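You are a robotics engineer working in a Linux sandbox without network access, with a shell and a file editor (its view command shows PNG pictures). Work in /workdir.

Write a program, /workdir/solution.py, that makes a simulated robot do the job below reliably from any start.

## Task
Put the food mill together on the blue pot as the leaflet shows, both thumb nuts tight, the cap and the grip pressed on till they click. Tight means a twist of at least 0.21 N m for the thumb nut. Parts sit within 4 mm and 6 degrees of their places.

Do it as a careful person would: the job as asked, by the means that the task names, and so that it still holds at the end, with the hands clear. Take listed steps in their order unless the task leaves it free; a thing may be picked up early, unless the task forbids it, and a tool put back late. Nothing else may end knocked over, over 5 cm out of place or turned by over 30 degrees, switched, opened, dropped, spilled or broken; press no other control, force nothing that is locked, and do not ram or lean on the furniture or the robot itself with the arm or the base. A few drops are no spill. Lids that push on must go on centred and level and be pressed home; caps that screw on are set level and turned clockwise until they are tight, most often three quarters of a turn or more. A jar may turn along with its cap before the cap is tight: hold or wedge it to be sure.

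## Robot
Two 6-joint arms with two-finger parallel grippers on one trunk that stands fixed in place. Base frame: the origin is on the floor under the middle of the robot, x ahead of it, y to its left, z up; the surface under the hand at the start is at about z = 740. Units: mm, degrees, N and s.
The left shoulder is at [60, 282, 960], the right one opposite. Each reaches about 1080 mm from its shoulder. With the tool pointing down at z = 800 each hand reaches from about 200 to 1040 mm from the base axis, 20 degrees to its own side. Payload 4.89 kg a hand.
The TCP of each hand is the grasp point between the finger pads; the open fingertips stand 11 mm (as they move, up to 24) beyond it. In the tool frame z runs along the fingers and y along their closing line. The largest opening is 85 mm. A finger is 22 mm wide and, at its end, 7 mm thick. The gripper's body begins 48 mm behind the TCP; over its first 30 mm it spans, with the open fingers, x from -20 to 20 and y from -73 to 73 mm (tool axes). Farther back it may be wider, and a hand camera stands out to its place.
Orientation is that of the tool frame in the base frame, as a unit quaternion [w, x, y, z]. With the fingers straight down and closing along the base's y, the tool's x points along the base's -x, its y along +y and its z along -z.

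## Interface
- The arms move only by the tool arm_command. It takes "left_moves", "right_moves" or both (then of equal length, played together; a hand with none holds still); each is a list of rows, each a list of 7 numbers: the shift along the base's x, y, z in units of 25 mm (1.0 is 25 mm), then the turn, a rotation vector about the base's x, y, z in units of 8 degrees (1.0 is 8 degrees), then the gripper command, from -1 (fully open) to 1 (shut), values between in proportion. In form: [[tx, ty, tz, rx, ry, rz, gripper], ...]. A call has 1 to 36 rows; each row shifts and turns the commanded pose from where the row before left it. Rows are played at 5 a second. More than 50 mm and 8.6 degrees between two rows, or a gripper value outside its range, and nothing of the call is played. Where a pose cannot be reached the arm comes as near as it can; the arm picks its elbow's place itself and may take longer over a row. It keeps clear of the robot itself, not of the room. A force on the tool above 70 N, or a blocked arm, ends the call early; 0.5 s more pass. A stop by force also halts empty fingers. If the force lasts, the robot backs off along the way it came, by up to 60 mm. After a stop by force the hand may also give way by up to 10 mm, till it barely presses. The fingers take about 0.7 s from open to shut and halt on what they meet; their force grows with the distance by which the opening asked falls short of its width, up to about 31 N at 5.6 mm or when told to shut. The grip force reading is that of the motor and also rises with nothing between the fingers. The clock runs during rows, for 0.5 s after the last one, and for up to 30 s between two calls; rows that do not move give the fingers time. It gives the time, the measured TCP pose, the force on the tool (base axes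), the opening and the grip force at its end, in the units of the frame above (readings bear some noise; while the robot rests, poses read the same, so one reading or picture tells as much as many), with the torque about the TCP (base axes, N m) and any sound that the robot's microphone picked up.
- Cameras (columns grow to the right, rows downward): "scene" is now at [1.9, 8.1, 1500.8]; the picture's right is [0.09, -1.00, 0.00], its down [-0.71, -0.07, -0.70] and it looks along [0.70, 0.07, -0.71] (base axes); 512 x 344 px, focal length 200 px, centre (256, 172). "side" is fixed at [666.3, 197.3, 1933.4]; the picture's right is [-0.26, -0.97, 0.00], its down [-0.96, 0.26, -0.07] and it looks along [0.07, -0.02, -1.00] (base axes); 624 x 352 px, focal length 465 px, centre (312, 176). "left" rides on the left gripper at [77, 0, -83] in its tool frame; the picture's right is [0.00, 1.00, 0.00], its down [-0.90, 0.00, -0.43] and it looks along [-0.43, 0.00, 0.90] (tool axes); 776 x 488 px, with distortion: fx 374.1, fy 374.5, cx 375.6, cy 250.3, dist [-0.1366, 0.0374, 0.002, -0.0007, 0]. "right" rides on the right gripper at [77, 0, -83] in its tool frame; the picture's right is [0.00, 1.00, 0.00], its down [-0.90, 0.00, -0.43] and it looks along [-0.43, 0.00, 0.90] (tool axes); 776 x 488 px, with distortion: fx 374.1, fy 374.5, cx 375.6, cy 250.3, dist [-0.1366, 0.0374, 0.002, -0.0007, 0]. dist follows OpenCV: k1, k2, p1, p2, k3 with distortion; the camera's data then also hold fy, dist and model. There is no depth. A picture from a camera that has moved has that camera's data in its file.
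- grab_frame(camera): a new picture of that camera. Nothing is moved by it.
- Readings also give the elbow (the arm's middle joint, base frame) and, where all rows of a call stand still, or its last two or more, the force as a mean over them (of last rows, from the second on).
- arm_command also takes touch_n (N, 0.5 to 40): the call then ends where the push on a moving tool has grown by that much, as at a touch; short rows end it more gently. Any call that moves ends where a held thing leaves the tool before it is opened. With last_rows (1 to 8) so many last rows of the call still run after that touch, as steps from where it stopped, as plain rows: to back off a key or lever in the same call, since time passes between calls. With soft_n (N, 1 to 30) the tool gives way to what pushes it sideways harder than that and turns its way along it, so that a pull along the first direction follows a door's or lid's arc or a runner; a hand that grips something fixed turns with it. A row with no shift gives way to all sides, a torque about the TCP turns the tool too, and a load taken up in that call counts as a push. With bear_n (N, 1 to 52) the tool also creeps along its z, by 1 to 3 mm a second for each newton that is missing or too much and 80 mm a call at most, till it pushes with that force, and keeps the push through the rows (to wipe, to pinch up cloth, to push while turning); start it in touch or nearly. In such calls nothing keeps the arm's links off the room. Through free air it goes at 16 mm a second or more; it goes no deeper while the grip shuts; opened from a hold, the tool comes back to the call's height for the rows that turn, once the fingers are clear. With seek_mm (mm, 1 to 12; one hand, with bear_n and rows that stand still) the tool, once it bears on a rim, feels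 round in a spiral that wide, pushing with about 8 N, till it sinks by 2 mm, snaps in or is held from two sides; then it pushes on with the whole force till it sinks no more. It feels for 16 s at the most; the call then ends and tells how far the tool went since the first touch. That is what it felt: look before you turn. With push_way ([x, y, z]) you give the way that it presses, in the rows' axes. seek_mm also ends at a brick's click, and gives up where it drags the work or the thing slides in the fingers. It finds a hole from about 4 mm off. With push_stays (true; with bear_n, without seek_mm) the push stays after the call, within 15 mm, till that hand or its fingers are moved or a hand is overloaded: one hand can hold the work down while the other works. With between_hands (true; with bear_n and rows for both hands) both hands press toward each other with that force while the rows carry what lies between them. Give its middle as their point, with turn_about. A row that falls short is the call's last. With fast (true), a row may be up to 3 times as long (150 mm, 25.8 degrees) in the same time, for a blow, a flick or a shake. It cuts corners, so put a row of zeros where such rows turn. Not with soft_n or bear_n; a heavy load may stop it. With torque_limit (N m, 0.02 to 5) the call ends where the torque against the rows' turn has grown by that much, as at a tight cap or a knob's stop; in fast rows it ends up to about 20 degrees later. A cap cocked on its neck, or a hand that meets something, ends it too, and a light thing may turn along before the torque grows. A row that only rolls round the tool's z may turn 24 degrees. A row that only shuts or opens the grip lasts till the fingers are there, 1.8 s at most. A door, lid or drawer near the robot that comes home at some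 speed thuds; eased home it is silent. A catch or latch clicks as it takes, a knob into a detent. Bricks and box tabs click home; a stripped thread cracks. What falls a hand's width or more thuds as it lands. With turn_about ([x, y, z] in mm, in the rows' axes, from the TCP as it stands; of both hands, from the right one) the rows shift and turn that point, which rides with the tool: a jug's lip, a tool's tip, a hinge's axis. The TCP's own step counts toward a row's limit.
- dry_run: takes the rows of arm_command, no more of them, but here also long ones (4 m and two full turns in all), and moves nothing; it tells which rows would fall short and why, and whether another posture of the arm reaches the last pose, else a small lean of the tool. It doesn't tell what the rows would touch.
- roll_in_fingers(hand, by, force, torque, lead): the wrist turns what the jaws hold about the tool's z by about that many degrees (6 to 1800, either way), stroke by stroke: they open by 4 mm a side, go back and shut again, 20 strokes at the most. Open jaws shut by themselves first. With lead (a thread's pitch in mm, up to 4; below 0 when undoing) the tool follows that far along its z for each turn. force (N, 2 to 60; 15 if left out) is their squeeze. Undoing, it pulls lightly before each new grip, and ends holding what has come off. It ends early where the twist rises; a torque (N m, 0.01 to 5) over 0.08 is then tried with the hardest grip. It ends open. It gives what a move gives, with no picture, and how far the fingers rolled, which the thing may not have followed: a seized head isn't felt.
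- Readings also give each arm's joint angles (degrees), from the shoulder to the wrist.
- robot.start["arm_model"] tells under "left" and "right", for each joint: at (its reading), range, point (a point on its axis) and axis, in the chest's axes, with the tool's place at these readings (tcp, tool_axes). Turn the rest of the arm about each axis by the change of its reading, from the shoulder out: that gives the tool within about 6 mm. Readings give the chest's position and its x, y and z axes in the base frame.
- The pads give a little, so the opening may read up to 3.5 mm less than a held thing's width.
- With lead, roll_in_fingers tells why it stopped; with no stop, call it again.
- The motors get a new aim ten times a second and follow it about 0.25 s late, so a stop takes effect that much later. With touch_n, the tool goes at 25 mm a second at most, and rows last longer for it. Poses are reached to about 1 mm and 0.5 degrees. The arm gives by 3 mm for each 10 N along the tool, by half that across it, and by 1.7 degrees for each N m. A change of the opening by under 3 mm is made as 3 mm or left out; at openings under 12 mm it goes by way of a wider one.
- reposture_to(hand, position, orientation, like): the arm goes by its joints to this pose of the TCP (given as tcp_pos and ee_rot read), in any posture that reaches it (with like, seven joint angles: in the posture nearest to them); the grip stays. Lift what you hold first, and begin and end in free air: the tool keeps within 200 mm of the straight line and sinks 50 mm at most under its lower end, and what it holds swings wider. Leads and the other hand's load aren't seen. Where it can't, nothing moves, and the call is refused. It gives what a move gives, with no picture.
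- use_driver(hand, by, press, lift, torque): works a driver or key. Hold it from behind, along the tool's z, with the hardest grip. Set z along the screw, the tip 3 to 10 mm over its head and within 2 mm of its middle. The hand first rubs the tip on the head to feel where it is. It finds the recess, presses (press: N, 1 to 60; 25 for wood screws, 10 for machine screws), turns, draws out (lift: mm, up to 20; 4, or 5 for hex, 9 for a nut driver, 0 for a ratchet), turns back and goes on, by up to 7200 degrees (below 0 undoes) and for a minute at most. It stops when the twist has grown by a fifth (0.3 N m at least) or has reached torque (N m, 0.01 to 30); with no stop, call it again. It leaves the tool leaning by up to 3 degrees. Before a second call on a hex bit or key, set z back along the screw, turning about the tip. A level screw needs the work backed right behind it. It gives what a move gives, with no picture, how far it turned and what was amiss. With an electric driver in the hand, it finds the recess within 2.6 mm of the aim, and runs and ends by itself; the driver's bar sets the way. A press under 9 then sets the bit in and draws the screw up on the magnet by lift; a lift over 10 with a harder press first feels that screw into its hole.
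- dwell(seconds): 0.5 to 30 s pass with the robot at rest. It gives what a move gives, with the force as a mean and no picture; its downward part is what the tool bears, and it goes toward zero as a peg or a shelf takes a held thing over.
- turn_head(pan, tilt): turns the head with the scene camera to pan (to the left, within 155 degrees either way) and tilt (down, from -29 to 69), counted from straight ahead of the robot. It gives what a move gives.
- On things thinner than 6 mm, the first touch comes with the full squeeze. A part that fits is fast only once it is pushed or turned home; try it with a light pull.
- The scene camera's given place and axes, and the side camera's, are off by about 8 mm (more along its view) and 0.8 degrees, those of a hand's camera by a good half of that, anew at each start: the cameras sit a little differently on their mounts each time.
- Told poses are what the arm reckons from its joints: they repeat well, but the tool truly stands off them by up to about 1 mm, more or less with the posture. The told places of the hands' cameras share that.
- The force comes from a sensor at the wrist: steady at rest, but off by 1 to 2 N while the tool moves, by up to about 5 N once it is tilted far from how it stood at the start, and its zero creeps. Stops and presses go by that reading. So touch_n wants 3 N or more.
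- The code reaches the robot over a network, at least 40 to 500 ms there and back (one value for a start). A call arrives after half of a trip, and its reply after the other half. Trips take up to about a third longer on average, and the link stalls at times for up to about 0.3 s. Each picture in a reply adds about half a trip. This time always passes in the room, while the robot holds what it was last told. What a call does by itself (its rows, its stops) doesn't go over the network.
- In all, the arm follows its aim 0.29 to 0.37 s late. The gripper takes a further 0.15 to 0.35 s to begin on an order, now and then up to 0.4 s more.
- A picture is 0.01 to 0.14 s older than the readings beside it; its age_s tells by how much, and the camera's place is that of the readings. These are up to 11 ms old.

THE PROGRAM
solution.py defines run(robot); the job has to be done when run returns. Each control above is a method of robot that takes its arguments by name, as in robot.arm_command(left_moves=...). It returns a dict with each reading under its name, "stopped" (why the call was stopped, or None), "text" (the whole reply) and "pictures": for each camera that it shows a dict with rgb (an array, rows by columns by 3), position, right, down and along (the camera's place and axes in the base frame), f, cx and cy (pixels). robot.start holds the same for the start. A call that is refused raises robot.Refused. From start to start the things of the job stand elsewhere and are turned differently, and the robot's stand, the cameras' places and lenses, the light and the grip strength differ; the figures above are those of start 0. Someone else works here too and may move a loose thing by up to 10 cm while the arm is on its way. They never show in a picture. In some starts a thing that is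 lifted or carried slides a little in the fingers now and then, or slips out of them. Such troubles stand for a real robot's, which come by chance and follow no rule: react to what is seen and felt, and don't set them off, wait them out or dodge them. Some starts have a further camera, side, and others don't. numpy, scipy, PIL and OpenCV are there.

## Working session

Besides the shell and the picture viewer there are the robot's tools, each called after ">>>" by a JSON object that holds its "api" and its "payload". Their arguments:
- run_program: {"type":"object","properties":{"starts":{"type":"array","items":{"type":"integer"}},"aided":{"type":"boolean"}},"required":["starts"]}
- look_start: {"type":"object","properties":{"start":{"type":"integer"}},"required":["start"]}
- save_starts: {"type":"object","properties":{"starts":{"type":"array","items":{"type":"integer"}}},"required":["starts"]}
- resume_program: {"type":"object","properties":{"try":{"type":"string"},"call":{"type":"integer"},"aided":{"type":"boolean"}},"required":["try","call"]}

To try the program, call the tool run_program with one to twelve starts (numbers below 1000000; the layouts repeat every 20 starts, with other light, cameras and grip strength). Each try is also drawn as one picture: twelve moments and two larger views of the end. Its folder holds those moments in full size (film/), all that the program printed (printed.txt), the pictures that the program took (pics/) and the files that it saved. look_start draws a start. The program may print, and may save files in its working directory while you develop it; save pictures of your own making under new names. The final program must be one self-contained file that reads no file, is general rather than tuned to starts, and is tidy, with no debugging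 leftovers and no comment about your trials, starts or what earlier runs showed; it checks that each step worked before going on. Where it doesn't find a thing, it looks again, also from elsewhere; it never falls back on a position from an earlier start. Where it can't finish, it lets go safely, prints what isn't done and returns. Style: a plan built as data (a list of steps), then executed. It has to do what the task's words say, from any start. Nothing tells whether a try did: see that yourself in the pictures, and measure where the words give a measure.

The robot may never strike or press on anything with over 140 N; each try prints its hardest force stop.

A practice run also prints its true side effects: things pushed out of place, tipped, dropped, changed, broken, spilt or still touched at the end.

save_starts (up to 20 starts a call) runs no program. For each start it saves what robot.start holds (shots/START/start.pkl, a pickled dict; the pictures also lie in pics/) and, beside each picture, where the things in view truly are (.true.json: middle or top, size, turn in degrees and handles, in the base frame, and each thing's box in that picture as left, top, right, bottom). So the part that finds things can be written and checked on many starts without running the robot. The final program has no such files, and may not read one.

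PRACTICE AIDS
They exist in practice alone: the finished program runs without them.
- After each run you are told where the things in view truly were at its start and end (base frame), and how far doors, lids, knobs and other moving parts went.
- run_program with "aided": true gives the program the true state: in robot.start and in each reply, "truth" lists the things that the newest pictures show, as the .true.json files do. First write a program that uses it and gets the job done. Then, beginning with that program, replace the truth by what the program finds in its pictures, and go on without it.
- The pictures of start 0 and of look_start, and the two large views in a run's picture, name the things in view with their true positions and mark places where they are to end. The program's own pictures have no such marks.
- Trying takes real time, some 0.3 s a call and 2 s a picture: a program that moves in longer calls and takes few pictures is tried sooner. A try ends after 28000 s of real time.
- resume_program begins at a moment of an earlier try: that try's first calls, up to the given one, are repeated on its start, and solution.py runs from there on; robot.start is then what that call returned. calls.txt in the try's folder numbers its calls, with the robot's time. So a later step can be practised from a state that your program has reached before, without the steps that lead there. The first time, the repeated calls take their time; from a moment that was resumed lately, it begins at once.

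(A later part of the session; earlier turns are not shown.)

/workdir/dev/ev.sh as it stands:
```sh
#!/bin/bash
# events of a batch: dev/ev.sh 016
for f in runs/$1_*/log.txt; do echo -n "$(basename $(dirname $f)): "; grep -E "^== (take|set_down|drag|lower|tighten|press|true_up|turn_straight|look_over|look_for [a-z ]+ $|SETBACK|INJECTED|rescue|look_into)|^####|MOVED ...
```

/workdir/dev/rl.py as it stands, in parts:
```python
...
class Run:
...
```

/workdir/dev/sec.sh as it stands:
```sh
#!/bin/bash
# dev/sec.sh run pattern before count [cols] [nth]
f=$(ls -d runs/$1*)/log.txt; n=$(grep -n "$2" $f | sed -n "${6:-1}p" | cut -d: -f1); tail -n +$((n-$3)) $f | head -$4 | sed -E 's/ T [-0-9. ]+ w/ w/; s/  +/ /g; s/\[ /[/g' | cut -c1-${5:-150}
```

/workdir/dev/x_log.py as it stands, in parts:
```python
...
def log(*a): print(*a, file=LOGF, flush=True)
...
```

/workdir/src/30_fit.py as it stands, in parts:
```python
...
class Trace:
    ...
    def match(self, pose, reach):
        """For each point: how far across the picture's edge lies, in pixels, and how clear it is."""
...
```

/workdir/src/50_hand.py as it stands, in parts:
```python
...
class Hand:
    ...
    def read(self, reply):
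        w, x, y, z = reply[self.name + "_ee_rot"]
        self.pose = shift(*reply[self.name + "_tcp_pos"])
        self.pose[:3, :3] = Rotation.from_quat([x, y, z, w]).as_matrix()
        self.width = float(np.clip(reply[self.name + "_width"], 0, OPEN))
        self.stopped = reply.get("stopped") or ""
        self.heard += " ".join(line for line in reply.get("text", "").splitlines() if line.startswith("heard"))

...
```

>>> {"api": "run_program", "payload": {"starts": [3008,3009,3010,3011,3012,3013,3014,3015,3016,3017,3018,3019], "aided": true}}

```text
start 3008: the program ran to its end; ended at 1276 s after 392 calls; force stops 0; side effects: none; picture: runs/019_start3008/film.png
truly, at the start (base frame, mm): blue enamel pot middle [908.0, 145.0, 783.0], turned -91.0 degrees; food mill bowl middle [913.0, 504.0, 790.0], turned 55.0 degrees; sieve disc middle [1003.0, -78.0, 752.0], turned -90.0 degrees; spiral sweeper middle [976.0, -235.0, 798.0], turned 65.0 degrees; coil spring middle [700.0, 159.0, 754.0], turned -97.0 degrees; white collar middle [778.0, 184.0, 746.0], turned 125.0 degrees; cross bar middle [737.0, -95.0, 748.0], turned -80.0 degrees; red crank middle [660.0, 86.0, 758.0], turned 92.0 degrees; thumb nut middle [736.0, 251.0, 748.0], turned -117.0 degrees; thumb nut middle [655.0, -109.0, 748.0], turned -2.0 degrees; wooden grip middle [758.0, 63.0, 754.0], turned -109.0 degrees; red cap middle [832.0, -147.0, 749.0], turned 51.0 degrees
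truly, at the end (base frame, mm): blue enamel pot middle [877.0, 181.0, 783.0], turned -104.0 degrees; food mill bowl middle [834.0, 194.0, 840.0], turned -104.0 degrees; sieve disc middle [878.0, 183.0, 804.0], turned -74.0 degrees; spiral sweeper middle [878.0, 184.0, 854.0], turned -103.0 degrees; coil spring middle [877.0, 183.0, 843.0], turned -168.0 degrees; white collar middle [878.0, 184.0, 863.0], turned 142.0 degrees; cross bar middle [877.0, 183.0, 877.0], turned 76.0 degrees; red crank middle [869.0, 149.0, 902.0], turned -104.0 degrees; thumb nut middle [851.0, 76.0, 888.0], turned -124.0 degrees; thumb nut middle [905.0, 289.0, 888.0], turned 24.0 degrees; wooden grip middle [860.0, 115.0, 917.0], turned 109.0 degrees; red cap middle [878.0, 184.0, 911.0], turned 70.0 degrees

start 3009: the program ran to its end; ended at 2443 s after 617 calls; force stops 0; side effects: none; picture: runs/019_start3009/film.png
truly, at the start (base frame, mm): blue enamel pot middle [796.0, 279.0, 783.0], turned -86.0 degrees; food mill bowl middle [852.0, 630.0, 790.0], turned 42.0 degrees; sieve disc middle [821.0, 59.0, 752.0], turned -92.0 degrees; spiral sweeper middle [828.0, -211.0, 798.0], turned -75.0 degrees; coil spring middle [680.0, 108.0, 754.0], turned -162.0 degrees; white collar middle [641.0, 249.0, 746.0], turned 56.0 degrees; cross bar middle [591.0, -61.0, 748.0], turned 94.0 degrees; red crank middle [789.0, -54.0, 758.0], turned 152.0 degrees; thumb nut middle [647.0, 321.0, 748.0], turned -154.0 degrees; thumb nut middle [660.0, 159.0, 748.0], turned -166.0 degrees; wooden grip middle [928.0, -43.0, 755.0], turned 34.0 degrees; red cap middle [585.0, 314.0, 749.0], turned -19.0 degrees
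truly, at the end (base frame, mm): blue enamel pot middle [796.0, 279.0, 783.0], turned -86.0 degrees; food mill bowl middle [750.0, 277.0, 840.0], turned -86.0 degrees; sieve disc middle [795.0, 281.0, 804.0], turned -87.0 degrees; spiral sweeper middle [770.0, -80.0, 806.0], turned -169.0 degrees; coil spring middle [680.0, 108.0, 754.0], turned -162.0 degrees; white collar middle [641.0, 424.0, 746.0], turned 56.0 degrees; cross bar middle [591.0, -61.0, 748.0], turned 94.0 degrees; red crank middle [789.0, -52.0, 758.0], turned 152.0 degrees; thumb nut middle [648.0, 347.0, 748.0], turned -155.0 degrees; thumb nut middle [660.0, 159.0, 748.0], turned -166.0 degrees; wooden grip middle [928.0, -43.0, 755.0], turned 34.0 degrees; red cap middle [560.0, 339.0, 749.0], turned -20.0 degrees
FAILED ('place', 'sweeper') the crank is nowhere to be seen

start 3010: the program ran to its end; ended at 1161 s after 322 calls; force stops 0; side effects: none; picture: runs/019_start3010/film.png
truly, at the start (base frame, mm): blue enamel pot middle [833.0, 249.0, 783.0], turned -88.0 degrees; food mill bowl middle [747.0, 614.0, 790.0], turned 115.0 degrees; sieve disc middle [768.0, 19.0, 751.0], turned -94.0 degrees; spiral sweeper middle [857.0, -228.0, 798.0], turned -114.0 degrees; coil spring middle [675.0, 270.0, 754.0], turned 149.0 degrees; white collar middle [582.0, 298.0, 746.0], turned -141.0 degrees; cross bar middle [664.0, -12.0, 748.0], turned -88.0 degrees; red crank middle [617.0, 9.0, 758.0], turned -94.0 degrees; thumb nut middle [588.0, 376.0, 748.0], turned 162.0 degrees; thumb nut middle [526.0, -42.0, 748.0], turned 83.0 degrees; wooden grip middle [601.0, -183.0, 754.0], turned -176.0 degrees; red cap middle [579.0, 177.0, 749.0], turned 3.0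 degrees
truly, at the end (base frame, mm): blue enamel pot middle [834.0, 249.0, 783.0], turned -88.0 degrees; food mill bowl middle [788.0, 246.0, 840.0], turned -87.0 degrees; sieve disc middle [832.0, 249.0, 804.0], turned -60.0 degrees; spiral sweeper middle [832.0, 249.0, 854.0], turned -86.0 degrees; coil spring middle [831.0, 249.0, 843.0], turned 163.0 degrees; white collar middle [832.0, 249.0, 863.0], turned -136.0 degrees; cross bar middle [833.0, 249.0, 877.0], turned -87.0 degrees; red crank middle [834.0, 213.0, 902.0], turned -86.0 degrees; thumb nut middle [828.0, 358.0, 888.0], turned 137.0 degrees; thumb nut middle [838.0, 139.0, 888.0], turned 90.0 degrees; wooden grip middle [836.0, 178.0, 917.0], turned -173.0 degrees; red cap middle [832.0, 249.0, 911.0], turned -55.0 degrees

start 3011: the program ran to its end; ended at 1048 s after 304 calls; force stops 0; side effects: none; picture: runs/019_start3011/film.png
truly, at the start (base frame, mm): blue enamel pot middle [854.0, 322.0, 783.0], turned -89.0 degrees; food mill bowl middle [859.0, 696.0, 790.0], turned -164.0 degrees; sieve disc middle [911.0, 63.0, 752.0], turned -102.0 degrees; spiral sweeper middle [900.0, -140.0, 798.0], turned 59.0 degrees; coil spring middle [710.0, 293.0, 754.0], turned -145.0 degrees; white collar middle [682.0, 363.0, 746.0], turned 119.0 degrees; cross bar middle [759.0, 36.0, 748.0], turned -79.0 degrees; red crank middle [734.0, -183.0, 758.0], turned -103.0 degrees; thumb nut middle [677.0, 69.0, 748.0], turned 124.0 degrees; thumb nut middle [609.0, 233.0, 748.0], turned -180.0 degrees; wooden grip middle [666.0, 157.0, 755.0], turned -168.0 degrees; red cap middle [612.0, 419.0, 749.0], turned -104.0 degrees
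truly, at the end (base frame, mm): blue enamel pot middle [854.0, 321.0, 783.0], turned -88.0 degrees; food mill bowl middle [808.0, 319.0, 840.0], turned -88.0 degrees; sieve disc middle [854.0, 320.0, 804.0], turned 114.0 degrees; spiral sweeper middle [854.0, 320.0, 854.0], turned -88.0 degrees; coil spring middle [855.0, 319.0, 843.0], turned 160.0 degrees; white collar middle [854.0, 319.0, 863.0], turned 33.0 degrees; cross bar middle [854.0, 321.0, 877.0], turned 92.0 degrees; red crank middle [855.0, 284.0, 902.0], turned -88.0 degrees; thumb nut middle [850.0, 431.0, 888.0], turned 139.0 degrees; thumb nut middle [857.0, 211.0, 888.0], turned 164.0 degrees; wooden grip middle [856.0, 249.0, 916.0], turned -66.0 degrees; red cap middle [854.0, 320.0, 911.0], turned -101.0 degrees

start 3012: the program ran to its end; ended at 1077 s after 298 calls; force stops 0; side effects: none; picture: runs/019_start3012/film.png
truly, at the start (base frame, mm): blue enamel pot middle [875.0, 236.0, 783.0], turned -100.0 degrees; food mill bowl middle [841.0, 593.0, 790.0], turned -52.0 degrees; sieve disc middle [909.0, -5.0, 751.0], turned 170.0 degrees; spiral sweeper middle [861.0, -221.0, 798.0], turned 11.0 degrees; coil spring middle [646.0, 175.0, 754.0], turned 127.0 degrees; white collar middle [688.0, 348.0, 746.0], turned -38.0 degrees; cross bar middle [751.0, -89.0, 748.0], turned -87.0 degrees; red crank middle [663.0, -44.0, 758.0], turned 154.0 degrees; thumb nut middle [698.0, 277.0, 748.0], turned 156.0 degrees; thumb nut middle [723.0, 181.0, 748.0], turned 21.0 degrees; wooden grip middle [618.0, 64.0, 754.0], turned 167.0 degrees; red cap middle [725.0, 73.0, 749.0], turned 21.0 degrees
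truly, at the end (base frame, mm): blue enamel pot middle [874.0, 237.0, 783.0], turned -99.0 degrees; food mill bowl middle [829.0, 245.0, 840.0], turned -98.0 degrees; sieve disc middle [874.0, 239.0, 804.0], turned -168.0 degrees; spiral sweeper middle [873.0, 239.0, 854.0], turned -96.0 degrees; coil spring middle [873.0, 240.0, 843.0], turned 168.0 degrees; white collar middle [873.0, 240.0, 863.0], turned -12.0 degrees; cross bar middle [874.0, 239.0, 877.0], turned 81.0 degrees; red crank middle [870.0, 204.0, 902.0], turned -96.0 degrees; thumb nut middle [858.0, 129.0, 888.0], turned 159.0 degrees; thumb nut middle [890.0, 347.0, 888.0], turned -36.0 degrees; wooden grip middle [866.0, 169.0, 917.0], turned -153.0 degrees; red cap middle [874.0, 239.0, 911.0], turned 46.0 degrees

start 3013: the program ran to its end; ended at 1099 s after 316 calls; force stops 0; side effects: none; picture: runs/019_start3013/film.png
truly, at the start (base frame, mm): blue enamel pot middle [796.0, 301.0, 783.0], turned -96.0 degrees; food mill bowl middle [836.0, 639.0, 790.0], turned 167.0 degrees; sieve disc middle [863.0, 51.0, 752.0], turned -104.0 degrees; spiral sweeper middle [886.0, -120.0, 798.0], turned -12.0 degrees; coil spring middle [576.0, 381.0, 754.0], turned 133.0 degrees; white collar middle [659.0, 205.0, 746.0], turned 22.0 degrees; cross bar middle [694.0, 0.0, 748.0], turned -78.0 degrees; red crank middle [580.0, 44.0, 758.0], turned 0.0 degrees; thumb nut middle [641.0, 498.0, 748.0], turned 21.0 degrees; thumb nut middle [619.0, -92.0, 748.0], turned 8.0 degrees; wooden grip middle [590.0, 215.0, 754.0], turned -74.0 degrees; red cap middle [665.0, 411.0, 749.0], turned 10.0 degrees
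truly, at the end (base frame, mm): blue enamel pot middle [796.0, 300.0, 783.0], turned -96.0 degrees; food mill bowl middle [750.0, 303.0, 840.0], turned -95.0 degrees; sieve disc middle [797.0, 299.0, 804.0], turned -111.0 degrees; spiral sweeper middle [797.0, 299.0, 854.0], turned -96.0 degrees; coil spring middle [798.0, 299.0, 843.0], turned 129.0 degrees; white collar middle [798.0, 299.0, 863.0], turned 48.0 degrees; cross bar middle [796.0, 300.0, 877.0], turned 85.0 degrees; red crank middle [794.0, 264.0, 902.0], turned -96.0 degrees; thumb nut middle [786.0, 190.0, 888.0], turned -39.0 degrees; thumb nut middle [806.0, 409.0, 888.0], turned 41.0 degrees; wooden grip middle [790.0, 229.0, 917.0], turned 179.0 degrees; red cap middle [797.0, 299.0, 911.0], turned 3.0 degrees

start 3014: the program ran to its end; ended at 1099 s after 313 calls; force stops 0; side effects: none; picture: runs/019_start3014/film.png
truly, at the start (base frame, mm): blue enamel pot middle [794.0, 219.0, 783.0], turned -90.0 degrees; food mill bowl middle [786.0, 552.0, 790.0], turned 116.0 degrees; sieve disc middle [825.0, -3.0, 752.0], turned -78.0 degrees; spiral sweeper middle [812.0, -178.0, 798.0], turned 34.0 degrees; coil spring middle [573.0, 403.0, 754.0], turned -127.0 degrees; white collar middle [661.0, 317.0, 746.0], turned 79.0 degrees; cross bar middle [660.0, -124.0, 748.0], turned -77.0 degrees; red crank middle [574.0, -226.0, 758.0], turned 76.0 degrees; thumb nut middle [660.0, 119.0, 748.0], turned 130.0 degrees; thumb nut middle [598.0, 110.0, 748.0], turned -142.0 degrees; wooden grip middle [574.0, -113.0, 754.0], turned -159.0 degrees; red cap middle [966.0, 217.0, 749.0], turned -110.0 degrees
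truly, at the end (base frame, mm): blue enamel pot middle [793.0, 219.0, 783.0], turned -90.0 degrees; food mill bowl middle [747.0, 219.0, 840.0], turned -90.0 degrees; sieve disc middle [792.0, 218.0, 804.0], turned -47.0 degrees; spiral sweeper middle [792.0, 218.0, 854.0], turned -90.0 degrees; coil spring middle [791.0, 218.0, 843.0], turned -156.0 degrees; white collar middle [791.0, 218.0, 863.0], turned 53.0 degrees; cross bar middle [792.0, 219.0, 877.0], turned -90.0 degrees; red crank middle [791.0, 182.0, 902.0], turned -91.0 degrees; thumb nut middle [792.0, 109.0, 888.0], turned 112.0 degrees; thumb nut middle [792.0, 329.0, 888.0], turned -131.0 degrees; wooden grip middle [790.0, 147.0, 916.0], turned -142.0 degrees; red cap middle [792.0, 218.0, 911.0], turned -50.0 degrees

start 3015: the program ran to its end; ended at 1302 s after 388 calls; force stops 0; side effects: none; picture: runs/019_start3015/film.png
truly, at the start (base frame, mm): blue enamel pot middle [807.0, 100.0, 783.0], turned -87.0 degrees; food mill bowl middle [802.0, 442.0, 790.0], turned -177.0 degrees; sieve disc middle [800.0, -163.0, 752.0], turned -100.0 degrees; spiral sweeper middle [851.0, -366.0, 798.0], turned -10.0 degrees; coil spring middle [697.0, -95.0, 754.0], turned -124.0 degrees; white collar middle [599.0, -207.0, 746.0], turned 87.0 degrees; cross bar middle [696.0, -376.0, 748.0], turned 105.0 degrees; red crank middle [610.0, -81.0, 758.0], turned -90.0 degrees; thumb nut middle [618.0, 49.0, 748.0], turned -163.0 degrees; thumb nut middle [672.0, -22.0, 748.0], turned 105.0 degrees; wooden grip middle [664.0, -163.0, 754.0], turned -158.0 degrees; red cap middle [533.0, 118.0, 749.0], turned -144.0 degrees
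truly, at the end (base frame, mm): blue enamel pot middle [805.0, 98.0, 783.0], turned -87.0 degrees; food mill bowl middle [760.0, 96.0, 840.0], turned -87.0 degrees; sieve disc middle [805.0, 99.0, 804.0], turned -65.0 degrees; spiral sweeper middle [805.0, 99.0, 854.0], turned -87.0 degrees; coil spring middle [805.0, 99.0, 843.0], turned -121.0 degrees; white collar middle [805.0, 99.0, 863.0], turned 121.0 degrees; cross bar middle [805.0, 98.0, 877.0], turned 94.0 degrees; red crank middle [807.0, 63.0, 902.0], turned -86.0 degrees; thumb nut middle [811.0, -11.0, 888.0], turned 154.0 degrees; thumb nut middle [799.0, 209.0, 888.0], turned 83.0 degrees; wooden grip middle [809.0, 28.0, 917.0], turned -167.0 degrees; red cap middle [805.0, 99.0, 911.0], turned -139.0 degrees

start 3016: the program ran to its end; ended at 1091 s after 312 calls; force stops 0; side effects: none; picture: runs/019_start3016/film.png
truly, at the start (base frame, mm): blue enamel pot middle [807.0, 176.0, 783.0], turned -83.0 degrees; food mill bowl middle [752.0, 553.0, 790.0], turned 160.0 degrees; sieve disc middle [870.0, -88.0, 752.0], turned -120.0 degrees; spiral sweeper middle [886.0, -262.0, 798.0], turned -87.0 degrees; coil spring middle [640.0, 216.0, 754.0], turned -60.0 degrees; white collar middle [561.0, 242.0, 746.0], turned -125.0 degrees; cross bar middle [715.0, -139.0, 748.0], turned -99.0 degrees; red crank middle [605.0, -266.0, 758.0], turned 116.0 degrees; thumb nut middle [618.0, 287.0, 748.0], turned 146.0 degrees; thumb nut middle [588.0, -22.0, 748.0], turned -179.0 degrees; wooden grip middle [686.0, -338.0, 754.0], turned -114.0 degrees; red cap middle [640.0, -34.0, 749.0], turned 123.0 degrees
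truly, at the end (base frame, mm): blue enamel pot middle [807.0, 176.0, 783.0], turned -83.0 degrees; food mill bowl middle [760.0, 171.0, 840.0], turned -83.0 degrees; sieve disc middle [804.0, 178.0, 804.0], turned -22.0 degrees; spiral sweeper middle [803.0, 178.0, 854.0], turned -81.0 degrees; coil spring middle [803.0, 178.0, 843.0], turned -30.0 degrees; white collar middle [803.0, 178.0, 863.0], turned -116.0 degrees; cross bar middle [804.0, 177.0, 877.0], turned -83.0 degrees; red crank middle [809.0, 143.0, 902.0], turned -82.0 degrees; thumb nut middle [818.0, 68.0, 888.0], turned 108.0 degrees; thumb nut middle [791.0, 286.0, 888.0], turned -163.0 degrees; wooden grip middle [814.0, 108.0, 917.0], turned -53.0 degrees; red cap middle [804.0, 178.0, 911.0], turned 132.0 degrees

start 3017: the program ran to its end; ended at 1323 s after 387 calls; force stops 0; side effects: none; picture: runs/019_start3017/film.png
truly, at the start (base frame, mm): blue enamel pot middle [900.0, 149.0, 783.0], turned 86.0 degrees; food mill bowl middle [929.0, 485.0, 790.0], turned -91.0 degrees; sieve disc middle [910.0, -77.0, 752.0], turned -92.0 degrees; spiral sweeper middle [932.0, -228.0, 798.0], turned 0.0 degrees; coil spring middle [733.0, 399.0, 754.0], turned 123.0 degrees; white collar middle [759.0, -35.0, 746.0], turned 102.0 degrees; cross bar middle [774.0, -211.0, 748.0], turned 99.0 degrees; red crank middle [658.0, -42.0, 758.0], turned 102.0 degrees; thumb nut middle [725.0, 158.0, 748.0], turned 12.0 degrees; thumb nut middle [671.0, 139.0, 748.0], turned 13.0 degrees; wooden grip middle [744.0, 57.0, 755.0], turned 50.0 degrees; red cap middle [721.0, 210.0, 749.0], turned -86.0 degrees
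truly, at the end (base frame, mm): blue enamel pot middle [869.0, 164.0, 783.0], turned 77.0 degrees; food mill bowl middle [825.0, 174.0, 840.0], turned -103.0 degrees; sieve disc middle [869.0, 165.0, 804.0], turned -71.0 degrees; spiral sweeper middle [869.0, 165.0, 854.0], turned -102.0 degrees; coil spring middle [870.0, 165.0, 843.0], turned 99.0 degrees; white collar middle [869.0, 165.0, 863.0], turned 120.0 degrees; cross bar middle [869.0, 164.0, 877.0], turned -102.0 degrees; red crank middle [861.0, 130.0, 902.0], turned -102.0 degrees; thumb nut middle [893.0, 271.0, 888.0], turned 46.0 degrees; thumb nut middle [845.0, 57.0, 888.0], turned -18.0 degrees; wooden grip middle [854.0, 95.0, 916.0], turned 137.0 degrees; red cap middle [869.0, 164.0, 911.0], turned 25.0 degrees

start 3018: the program ran to its end; ended at 1450 s after 450 calls; force stops 0; side effects: none; picture: runs/019_start3018/film.png
truly, at the start (base frame, mm): blue enamel pot middle [904.0, 142.0, 783.0], turned -84.0 degrees; food mill bowl middle [1015.0, 457.0, 790.0], turned 0.0 degrees; sieve disc middle [936.0, -100.0, 752.0], turned -111.0 degrees; spiral sweeper middle [934.0, -309.0, 798.0], turned 110.0 degrees; coil spring middle [735.0, 164.0, 754.0], turned 145.0 degrees; white collar middle [688.0, -106.0, 746.0], turned 166.0 degrees; cross bar middle [807.0, -206.0, 748.0], turned -89.0 degrees; red crank middle [728.0, -183.0, 758.0], turned 145.0 degrees; thumb nut middle [693.0, -13.0, 748.0], turned -157.0 degrees; thumb nut middle [775.0, 326.0, 748.0], turned 15.0 degrees; wooden grip middle [675.0, -282.0, 754.0], turned 148.0 degrees; red cap middle [758.0, -66.0, 749.0], turned 6.0 degrees
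truly, at the end (base frame, mm): blue enamel pot middle [818.0, 86.0, 783.0], turned -92.0 degrees; food mill bowl middle [771.0, 90.0, 840.0], turned -93.0 degrees; sieve disc middle [817.0, 89.0, 804.0], turned -146.0 degrees; spiral sweeper middle [816.0, 89.0, 854.0], turned -92.0 degrees; coil spring middle [816.0, 90.0, 843.0], turned -131.0 degrees; white collar middle [816.0, 90.0, 863.0], turned -167.0 degrees; cross bar middle [817.0, 89.0, 877.0], turned -93.0 degrees; red crank middle [815.0, 54.0, 903.0], turned -92.0 degrees; thumb nut middle [811.0, -22.0, 888.0], turned 175.0 degrees; thumb nut middle [822.0, 198.0, 888.0], turned -10.0 degrees; wooden grip middle [814.0, 18.0, 917.0], turned -143.0 degrees; red cap middle [816.0, 89.0, 911.0], turned 124.0 degrees

start 3019: the program ran to its end; ended at 1143 s after 310 calls; force stops 0; side effects: none; picture: runs/019_start3019/film.png
truly, at the start (base frame, mm): blue enamel pot middle [796.0, 217.0, 783.0], turned -89.0 degrees; food mill bowl middle [864.0, 605.0, 790.0], turned 130.0 degrees; sieve disc middle [854.0, -13.0, 752.0], turned -84.0 degrees; spiral sweeper middle [876.0, -177.0, 798.0], turned 172.0 degrees; coil spring middle [696.0, 379.0, 754.0], turned -170.0 degrees; white collar middle [590.0, 125.0, 746.0], turned -44.0 degrees; cross bar middle [719.0, -90.0, 748.0], turned -96.0 degrees; red crank middle [633.0, 16.0, 758.0], turned 100.0 degrees; thumb nut middle [665.0, 189.0, 748.0], turned 156.0 degrees; thumb nut middle [624.0, -97.0, 748.0], turned 10.0 degrees; wooden grip middle [577.0, 254.0, 754.0], turned -170.0 degrees; red cap middle [569.0, -175.0, 749.0], turned -121.0 degrees
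truly, at the end (base frame, mm): blue enamel pot middle [794.0, 217.0, 783.0], turned -88.0 degrees; food mill bowl middle [749.0, 215.0, 840.0], turned -88.0 degrees; sieve disc middle [794.0, 217.0, 804.0], turned -118.0 degrees; spiral sweeper middle [793.0, 217.0, 854.0], turned -87.0 degrees; coil spring middle [792.0, 218.0, 843.0], turned 161.0 degrees; white collar middle [793.0, 217.0, 863.0], turned -11.0 degrees; cross bar middle [794.0, 217.0, 877.0], turned -88.0 degrees; red crank middle [795.0, 182.0, 902.0], turned -87.0 degrees; thumb nut middle [790.0, 327.0, 888.0], turned 162.0 degrees; thumb nut middle [798.0, 107.0, 888.0], turned 22.0 degrees; wooden grip middle [797.0, 147.0, 917.0], turned 150.0 degrees; red cap middle [793.0, 217.0, 911.0], turned -89.0 degrees
```

```bash
cd /workdir; dev/ev.sh 019 900
```

```text
019_start3008: dis45 [disc GONE] ? dis45 v col v n2 v gri45 v drag drag dis v drag [pot does not come within reach] bow L dis L swe45 v swe L spr L seek col L bar L n1 L T n2 L T U drag S cra L gri L P cap v cap L P [left arm falls short] P O #### DONE 

019_start3009: col v n1 v cap v bow L dis L swe v swe [sweeper SLIP] ? ? [crank is nowhere to be seen] ? [crank is nowhere to be seen] ? [crank is nowhere to be seen] ? [crank is nowhere to be seen] ? [crank is nowhere to be seen] ? [crank is nowhere to be seen] ? [crank is nowhere to be seen] ? [crank is nowhere to be seen] ? [crank is nowhere to be seen] #### FAILED ('place', 'sweeper') the crank is nowhere to be seen 

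019_start3010: spr v bow L dis L swe v swe L spr L seek col L bar L n1 L T n2 L T U drag S cra L gri45 v gri L P cap [fingers missed the cap] ? cap15 v cap L P [left arm falls short] P O #### DONE 

019_start3011: spr v col v bow L dis15 v dis L swe35 v swe L spr L col L bar L seek n1 L T n2 L T U drag (M nut) S cra L gri69 v gri L P cap L P O #### DONE 

019_start3012: dis15 v n2 v bow L dis L swe v swe L spr L seek col L bar L n1 L T n2 L T U drag S cra L gri49 v gri L P cap L P [left arm falls short] P O #### DONE 

019_start3013: bow L dis [fingers missed the disc] ? dis [disc SLIP] ? dis L swe v swe L spr L col L bar L n1 L seek T n2 L T U drag S cra L gri59 v gri L P [left arm falls short] P cap L P O #### DONE 

019_start3014: bow L dis L swe v swe L spr L col L bar L n1 L seek T n2 L seek T U drag drag S drag cra L gri45 v gri L P cap35 v cap L P O #### DONE 

019_start3015: n2 v bow L dis15 v dis L swe v [sweeper SLIP] ? swe v swe L spr L col L bar v bar [bar SLIP] ? bar L seek n1 L seek T n215 v n2 L T U drag S drag cra L gri45 v gri L P [left arm falls short] P cap L P [left arm falls short] P O #### DONE 

019_start3016: bow L dis v dis L swe v swe L spr [fingers met something at the spring] spr L col L bar L n1 L T n2 L T U drag drag drag S cra L gri49 v gri L P cap L P O #### DONE 

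019_start3017: dis25 v n1 v gri45 v cap v drag bow L dis L swe v swe L spr [fingers missed the spring] ? spr L col L bar v bar [bar SLIP] ? bar L n1 L T n2 L seek T U drag drag S cra L gri L P cap L P O #### DONE 

019_start3018: dis35 v spr v drag [fingers missed the pot] drag [pot GONE] spr v [spring SLIP] ? spr v [spring SLIP] ? spr v bar45 v cap v drag bow L dis L swe v swe35 v swe L spr L col L bar L n1 L T n2 L T U drag drag S cra v cra [crank SLIP] ? cra L gri45 v gri L P cap L P O #### DONE 

019_start3019: n1 v gri45 v bow L dis [fingers missed the disc] ? dis L swe v swe L spr L seek col L bar L n1 L seek T n2 L T U drag S cra L gri L P cap L P O #### DONE 
```

```bash
cd /workdir; dev/sec.sh 019_start3012 "falls short" 9 14 220; echo; dev/sec.sh 019_start3013 "missed the disc" 7 9 200; echo;  dev/sec.sh 019_start3017 "missed the spring" 6 8 200; echo; dev/sec.sh 019_start3010 "missed the cap" 6 8 200; echo; dev/sec.sh 019_start3018 "missed the pot" 6 8 200; echo; dev/sec.sh 019_start3016 "met something" 6 12 200; dev/sec.sh 019_start3019 "missed the disc" 6 8 200
```

```text
== press cap 
== place cap 
281 t1042 l 9 [40 61 -34] -> [873.2 239.4 966.7] F [0.7 -0.3 0.3] w 0.0 
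282 t1043 l 3 [0 0 -15] touch_n=5 -> [872.9 240.2 951.5] F [0.3 -0.4 1.3] w 0.0 
283 t1045 l 8 [0 0 -12] touch_n=4 -> [872.9 239.5 945.6] F [0.8 -0.6 1.4] w 0.0 row 7: TOUCH
284 t1047 l 6 [0 0 0] bear_n=8 -> [873.1 239.5 945.4] F [0.1 -0.2 9.5] w 0.0 
285 t1049 l 6 [0 0 0] bear_n=15 -> [873.3 239.4 945.1] F [0.4 -0.4 15.9] w 0.0 
286 t1051 l 6 [0 0 0] bear_n=22 -> [873.2 239.3 944.1] F [-0.6 0. 21.1] w 0.0 heard: snap
287 t1053 l 5 [-1 0 70] -> [872.2 239.3 1001.6] F [0.2 0.4 0.8] w 0.0 
== SETBACK in press : the left arm falls short
== recover 
== press cap 
== place cap 
288 t1055 l 3 [1 1 -36] -> [873.4 240.4 965.7] F [0.5 -0.4 1. ] w 0.0 

35 t107 l 21 [108 -193 -159] -> [862.9 50.7 841.1] F [0.1 0.2 0.5] w 32.4 
36 look left disc[863.0, 51.0, 752.0] y-104.0 t0
 fit disc (863.4 51.3 740.0 y0.3 l0.0) moved [0. 0.3 0. 0. 0. 0.1] sup 0.98
 tint disc -0.25 0.41 0.09 factor 0.86
37 t108 l 1 [0 0 -15] -> [863. 50.7 826.5] F [0. -0.1 0.5] w 32.4 
38 t112 l 12 [0 1 -56] touch_n=6 -> [862.9 50.6 769.8] F [-0.2 0.2 0.2] w 32.4 
39 t113 l 3 [0 0 0] -> [862.9 50.8 769.8] F [-0.1 -0.1 0.5] w 0.0 
== SETBACK in take : the fingers missed the disc
== recover 

137 look left spring[733.0, 399.0, 754.0] y123.0 t0
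 fit spring (732.1 397.6 740.0 y0.1 l0.0) moved [-1.1 -0.4 0. 0. 0. -0. ] sup 0.69
 tint spring -0.16 0.28 -0.33 factor 0.94
138 t392 l 1 [-1 -1 -15] -> [733.2 398.2 835.7] F [0.6 -0.8 0.2] w 39.2 
139 t395 l 11 [-1 -1 -55] touch_n=6 -> [731.6 397.1 781.2] F [0.2 -0.4 0.5] w 39.2 
140 t397 l 3 [0 0 0] -> [731.5 397.2 781.2] F [0.2 -0.2 0.6] w 0.0 
== SETBACK in take : the fingers missed the spring
== recover 

259 look left cap[579.0, 177.0, 749.0] y3.0 t0
 fit cap (577.8 177.7 740.0 y-0.5 l0.0) moved [-0.4 0.3 0. 0. 0. -0.8] sup 0.90
 tint cap 0.66 0.22 -0.90 factor 0.93
260 t1009 l 1 [0 0 -6] -> [578.2 177.9 822. ] F [0.7 0.4 -0.1] w 42.4 
261 t1012 l 12 [0 0 -55] touch_n=6 -> [578.6 177.7 766.8] F [0.6 0.6 0.3] w 42.4 
262 t1014 l 3 [0 0 0] -> [578.6 177.7 766.6] F [0.5 0.8 -0.1] w 0.0 
== SETBACK in take : the fingers missed the cap
== recover 

42 look left pot[904.0, 142.0, 783.0] y-84.0 t0
 fit pot (902.5 144.0 740.0 y-83.6 l0.0) moved [-1.1 -0.1 0. 0. 0. -0.7] sup 0.59
 tint pot -0.19 0.28 -0.05 factor 0.78
43 t118 l 1 [-1 0 -14] -> [847.8 75.1 877.3] F [0.1 0.4 0.5] w 24.4 
44 t121 l 11 [0 0 -55] touch_n=6 -> [848.3 74.8 822.8] F [0.4 0.2 -0.4] w 24.4 
45 t122 l 3 [0 0 0] -> [848.4 74.7 822.8] F [0.1 0.2 0.1] w 0.0 
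== SETBACK in drag : the fingers missed the pot
== recover 

89 t260 l 27 [-127 97 -149] -> [640.2 216.2 851.2] F [-0.7 0.1 0.7] w 38.8 
90 look left spring[640.0, 216.0, 754.0] y-60.0 t0
 fit spring (638.7 216.3 740.0 y-0.1 l0.0) moved [-0.9 0.6 0. 0. 0. -0.1] sup 0.71
 tint spring -0.14 0.29 -0.26 factor 0.95
91 t261 l 1 [0 0 -15] -> [639.4 215.8 836.8] F [0. -0.2 0.2] w 38.8 
92 t264 l 12 [-1 0 -56] touch_n=6 -> [639. 216. 783.5] F [0. 0.6 0.9] w 38.8 row 12: TOUCH
== SETBACK in reach_for : the fingers met something at the spring
== recover 
93 t266 l 5 [0 0 70] -> [638.9 216.7 854.3] F [-0.3 0. -0.3] w 38.8 
== place spring 
== take spring tilt 0
== reach_for spring tilt 0
62 look left disc[854.0, -13.0, 752.0] y-84.0 t0
 fit disc (853.1 -12.9 740.0 y-0.9 l0.0) moved [-1. 0.3 0. 0. 0. -0.4] sup 0.97
 tint disc -0.29 0.45 0.08 factor 0.61
63 t186 l 1 [0 0 -14] -> [854.2 -13.9 825.5] F [-0.1 0.3 0.6] w 32.5 
64 t189 l 11 [-1 1 -55] touch_n=6 -> [853.3 -13. 770.5] F [0.1 0. 0.5] w 32.5 
65 t191 l 3 [0 0 0] -> [853.1 -12.5 770.5] F [0.3 -0.1 0.3] w 0.0 
== SETBACK in take : the fingers missed the disc
== recover 
```

```bash
cd /workdir; for r in 3013:disc 3017:spring 3010:cap 3019:disc 3018:pot; do grep -A12 "missed the ${r#*:}" runs/019_start${r%:*}/log.txt | grep -m1 " look left" | cut -c1-150; done; grep -n -A75 "sweeper slipped" runs/019_start3009/log.txt | grep -v " t[0-9]* " | cut -c1-260 | head -60
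```

```text
42 look left disc[862.0, 130.0, 752.0] y-104.0 t0
143 look left spring[651.0, 356.0, 754.0] y121.0 t0
265 look left cap[666.0, 190.0, 749.0] y1.0 t0
48 look left pot[840.0, 77.0, 783.0] y-84.0 t0
161:== SETBACK in place : the sweeper slipped out of the fingers
162-== recover  
164-== place sweeper 
165-== look_for sweeper 
168-101 look right sweeper[770.0, -80.0, 806.0] y-169.0 t16
170-103 look right sweeper[770.0, -80.0, 806.0] y-169.0 t16
172-105 look right sweeper[770.0, -80.0, 806.0] y-169.0 t16
173-    fit bar (589.9 -61.5 740.0 y93.7 l0.0) moved [-0.4 -0.4  0.   0.   0.  -0.2] sup 0.80
174-    tint bar -0.18 0.32 0.17 factor 0.92
175-    fit crank (817.3 -69.7 740.0 y152.9 l0.0) moved [-1.8  0.7  0.   0.   0.   0.9] sup 0.10
176-    tint crank -0.24 0.38 0.35 factor 0.00
177-    sightings 0.54(768.7 -62.7 745.6 y73.3 l19.2) 0.32(958.7 -82.7 792.2 y-85.9 l115.3) 0.28(769.4 -64.4 740.0 y-166.9 l0.0)
178-== examine sweeper 
180-107 look right sweeper[770.0, -80.0, 806.0] y-169.0 t16
182-109 look right sweeper[770.0, -80.0, 806.0] y-169.0 t16
184-111 look right sweeper[770.0, -80.0, 806.0] y-169.0 t16
185-    examine 0.55(769.6 -63.0 743.5 y97.8 l15.7) of 0.63(769.6 -63.0 743.5 y97.8 l15.7) 0.61(769.5 -62.9 743.1 y88.8 l15.8) 0.61(769.5 -62.9 743.5 y92.9 l15.8) 0.61(769.7 -62.7 742.2 y79.8 l15.6)
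186-== found {'sweeper': '(769.6 -63.0 743.5 y97.8 l15.7)'} cpu 32
187-== look_for crank 
189-113 look right crank[789.0, -52.0, 758.0] y152.0 t0
191-115 look right crank[789.0, -52.0, 758.0] y152.0 t0
193-117 look right crank[789.0, -52.0, 758.0] y152.0 t0
194-    fit sweeper (769.3 -63.0 743.5 y97.6 l15.7) moved [-0.2  0.1  0.  -0.  -0.  -0.2] sup 0.64
195-    tint sweeper -0.20 0.34 0.15 factor 0.98
196-    fit grip (946.4 -30.8 751.9 y-145.6 l83.7) moved [-0.4 -0.5  0.  -0.   0.  -0.1] sup 0.72
197-    tint grip 0.10 -0.14 -0.30 factor 0.93
198-    sightings 0.07(996.0 -19.3 758.5 y101.5 l165.6) 0.06(988.0 60.7 758.5 y-99.0 l165.6) 0.04(991.1 -118.9 740.0 y91.8 l0.0)
199-== examine crank 
201-119 look right crank[789.0, -52.0, 758.0] y152.0 t0
203-121 look right crank[789.0, -52.0, 758.0] y152.0 t0
205-123 look right crank[789.0, -52.0, 758.0] y152.0 t0
206-    examine 0.00(819.1 -70.4 740.0 y152.0 l0.0) of 0.15(863.3 -128.5 887.7 y-100.3 l53.3) 0.13(913.4 -20.1 818.0 y100.4 l39.3) 0.12(906.7 -122.2 859.9 y101.2 l69.6) 0.11(853.8 -128.3 902.2 y-124.2 l49.5)
209-126 look left crank[789.0, -52.0, 758.0] y152.0 t0
211-128 look left crank[789.0, -52.0, 758.0] y152.0 t0
213-130 look left crank[789.0, -52.0, 758.0] y152.0 t0
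215-132 look left crank[789.0, -52.0, 758.0] y152.0 t0
218-135 look right crank[789.0, -52.0, 758.0] y152.0 t0
220-137 look right crank[789.0, -52.0, 758.0] y152.0 t0
222-139 look right crank[789.0, -52.0, 758.0] y152.0 t0
224-141 look right crank[789.0, -52.0, 758.0] y152.0 t0
225-    sightings 0.06(990.1 103.4 740.0 y-87.5 l0.0) 0.04(967.5 -81.9 752.7 y92.2 l90.0) 0.04(799.6 906.1 740.0 y179.5 l0.0)
226-== examine crank 
229-144 look left crank[789.0, -52.0, 758.0] y152.0 t0
231-146 look left crank[789.0, -52.0, 758.0] y152.0 t0
233-148 look left crank[789.0, -52.0, 758.0] y152.0 t0
235-150 look left crank[789.0, -52.0, 758.0] y152.0 t0
236-    examine 0.00(826.2 264.1 770.6 y152.0 l0.0) of 0.15(937.3 107.6 808.7 y91.3 l6.1) 0.11(691.0 277.0 835.4 y-173.6 l20.5) 0.09(686.5 262.2 873.0 y170.7 l75.2) 0.08(691.1 285.1 845.7 y-170.4 l99.0)
```

View /workdir/runs/019_start3009/film.png

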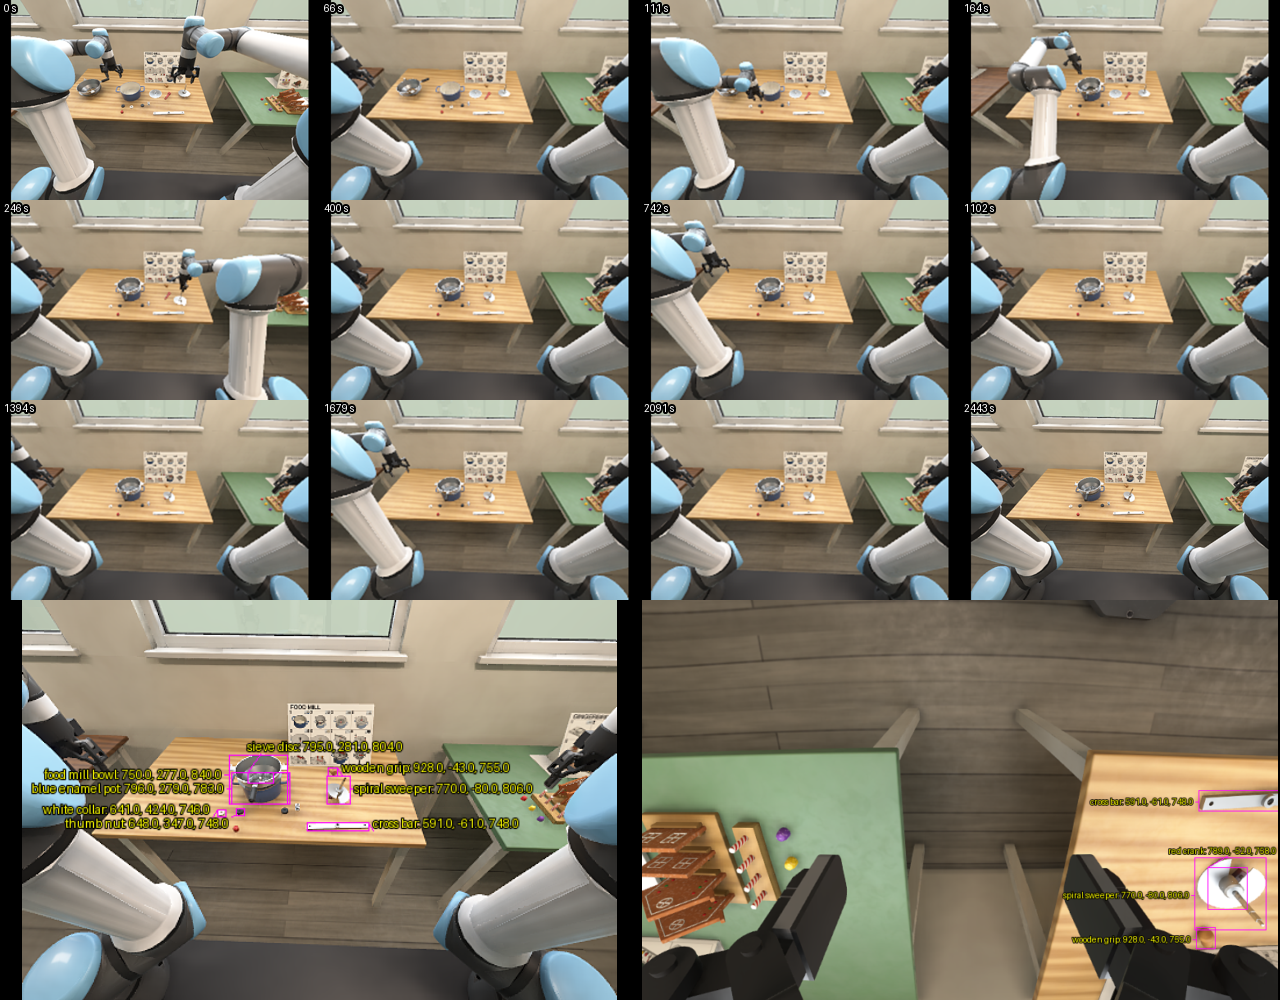

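```bash
cd /workdir; python3 - <<'E'
exec(open('dev/rl.py').read())
for s in (3016,3018,3012,3008,3014,3017,3010,3011,3013,3015,3019):
    R=Run('runs/019_start%d'%s); L=open(R.d+'/log.txt').read().split('\n')
    i=next(k for k,l in enumerate(L) if l.startswith('== true_up')); j=next(k for k,l in enumerate(L) if l.startswith('== turn_straight'))
    print(s); n=0; out=''
    for l in L[i:j]:
        if m:=re.match(r'(\d+) look',l): n=int(m[1])
        if m:=re.match(r'    fit (bowl|pot) \(([-0-9.]+) ([-0-9.]+) \S+ y(\S+) .*sup (\S+)',l):
            T={t['name']:t for k in sorted(R.truth) if n-3<=k<=n for t in R.truth[k]}
            t=T.get('blue enamel pot' if m[1]=='pot' else 'cross bar')
            out+='  %s est %s %s y%s s%s true %s y%s'%(m[1],m[2],m[3],m[4],m[5],t['centre'][:2],t['yaw'])
            if m[1]=='pot': print(out); out=''
E
```

```text
3016
  bowl est 802.7 177.3 y-83.6 s0.86 true [803.0, 177.0] y-83.0  pot est 806.0 176.8 y-82.6 s0.61 true [807.0, 176.0] y-83.0
  bowl est 803.3 176.5 y-82.3 s0.75 true [804.0, 176.0] y-82.0  pot est 805.8 176.8 y-82.4 s0.60 true [807.0, 176.0] y-83.0
  bowl est 803.9 175.8 y-82.4 s0.80 true [804.0, 175.0] y-82.0  pot est 805.8 176.6 y-82.5 s0.58 true [807.0, 176.0] y-83.0
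  bowl est 804.7 177.2 y-82.7 s0.80 true [805.0, 177.0] y-83.0  pot est 805.8 176.7 y-82.5 s0.60 true [807.0, 176.0] y-83.0
3018
  bowl est 819.2 86.4 y-91.8 s0.63 true [820.0, 87.0] y-92.0  pot est 816.9 86.2 y-92.8 s0.71 true [818.0, 86.0] y-92.0
  bowl est 816.0 83.0 y-92.6 s0.59 true [816.0, 83.0] y-93.0  pot est 817.0 86.3 y-92.9 s0.67 true [818.0, 86.0] y-92.0
  bowl est 816.6 88.1 y-92.8 s0.64 true [817.0, 88.0] y-93.0  pot est 817.0 86.3 y-92.8 s0.71 true [818.0, 86.0] y-92.0
3012
  bowl est 871.1 239.0 y-95.4 s0.88 true [872.0, 239.0] y84.0  pot est 873.8 237.7 y-98.8 s0.70 true [874.0, 237.0] y-99.0
  bowl est 873.6 238.9 y-98.3 s0.86 true [874.0, 239.0] y81.0  pot est 873.8 237.8 y-98.7 s0.68 true [874.0, 237.0] y-99.0
3008
  bowl est 876.4 181.1 y-107.6 s0.79 true [876.0, 182.0] y72.0  pot est 876.4 181.0 y-103.7 s0.54 true [877.0, 181.0] y-104.0
  bowl est 876.7 181.6 y-104.3 s0.77 true [877.0, 182.0] y76.0  pot est 876.0 181.1 y-103.8 s0.56 true [877.0, 181.0] y-104.0
3014
  bowl est 790.6 217.7 y-90.1 s0.83 true [791.0, 217.0] y-90.0  pot est 792.7 219.5 y-90.3 s0.69 true [793.0, 219.0] y-90.0
  bowl est 791.9 218.1 y-90.2 s0.82 true [792.0, 217.0] y-90.0  pot est 792.6 219.5 y-90.2 s0.69 true [793.0, 219.0] y-90.0
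  bowl est 792.7 218.6 y-90.0 s0.84 true [793.0, 218.0] y-90.0  pot est 792.8 219.0 y-90.2 s0.70 true [793.0, 219.0] y-90.0
3017
  bowl est 867.4 163.0 y-100.8 s0.84 true [868.0, 163.0] y-100.0  pot est 868.5 164.0 y-102.9 s0.63 true [869.0, 164.0] y77.0
  bowl est 870.2 164.4 y-102.9 s0.86 true [871.0, 165.0] y-102.0  pot est 868.6 164.1 y-102.9 s0.63 true [869.0, 164.0] y77.0
  bowl est 868.3 164.0 y-103.0 s0.86 true [869.0, 164.0] y-102.0  pot est 868.5 163.9 y-102.8 s0.69 true [869.0, 164.0] y77.0
3010
  bowl est 836.5 249.5 y-88.5 s0.82 true [837.0, 250.0] y-89.0  pot est 832.8 249.5 y-87.5 s0.57 true [834.0, 249.0] y-88.0
  bowl est 832.1 248.6 y-87.2 s0.88 true [833.0, 249.0] y-87.0  pot est 832.8 249.3 y-87.5 s0.59 true [834.0, 249.0] y-88.0
3011
  bowl est 850.9 318.3 y-91.0 s0.93 true [851.0, 319.0] y89.0  pot est 853.8 319.1 y-88.2 s0.73 true [854.0, 321.0] y-88.0
  bowl est 853.3 319.8 y-88.2 s0.92 true [853.0, 321.0] y92.0  pot est 853.8 319.2 y-88.2 s0.75 true [854.0, 321.0] y-88.0
3013
  bowl est 794.4 301.1 y-94.7 s0.91 true [794.0, 301.0] y86.0  pot est 796.3 301.1 y-95.6 s0.77 true [796.0, 300.0] y-96.0
  bowl est 796.8 299.9 y-95.3 s0.90 true [796.0, 300.0] y85.0  pot est 796.5 301.1 y-95.5 s0.72 true [796.0, 300.0] y-96.0
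3015
  bowl est 805.5 99.3 y-86.0 s0.87 true [805.0, 99.0] y94.0  pot est 804.9 98.0 y-87.0 s0.68 true [805.0, 98.0] y-87.0
  bowl est 805.3 98.8 y-86.6 s0.90 true [805.0, 98.0] y94.0  pot est 805.2 98.2 y-87.0 s0.74 true [805.0, 98.0] y-87.0
3019
  bowl est 797.0 216.9 y-89.2 s0.89 true [797.0, 216.0] y-89.0  pot est 793.8 217.6 y-87.9 s0.70 true [794.0, 217.0] y-88.0
  bowl est 794.1 217.6 y-87.8 s0.88 true [794.0, 217.0] y-88.0  pot est 793.6 217.3 y-87.9 s0.69 true [794.0, 217.0] y-88.0
```

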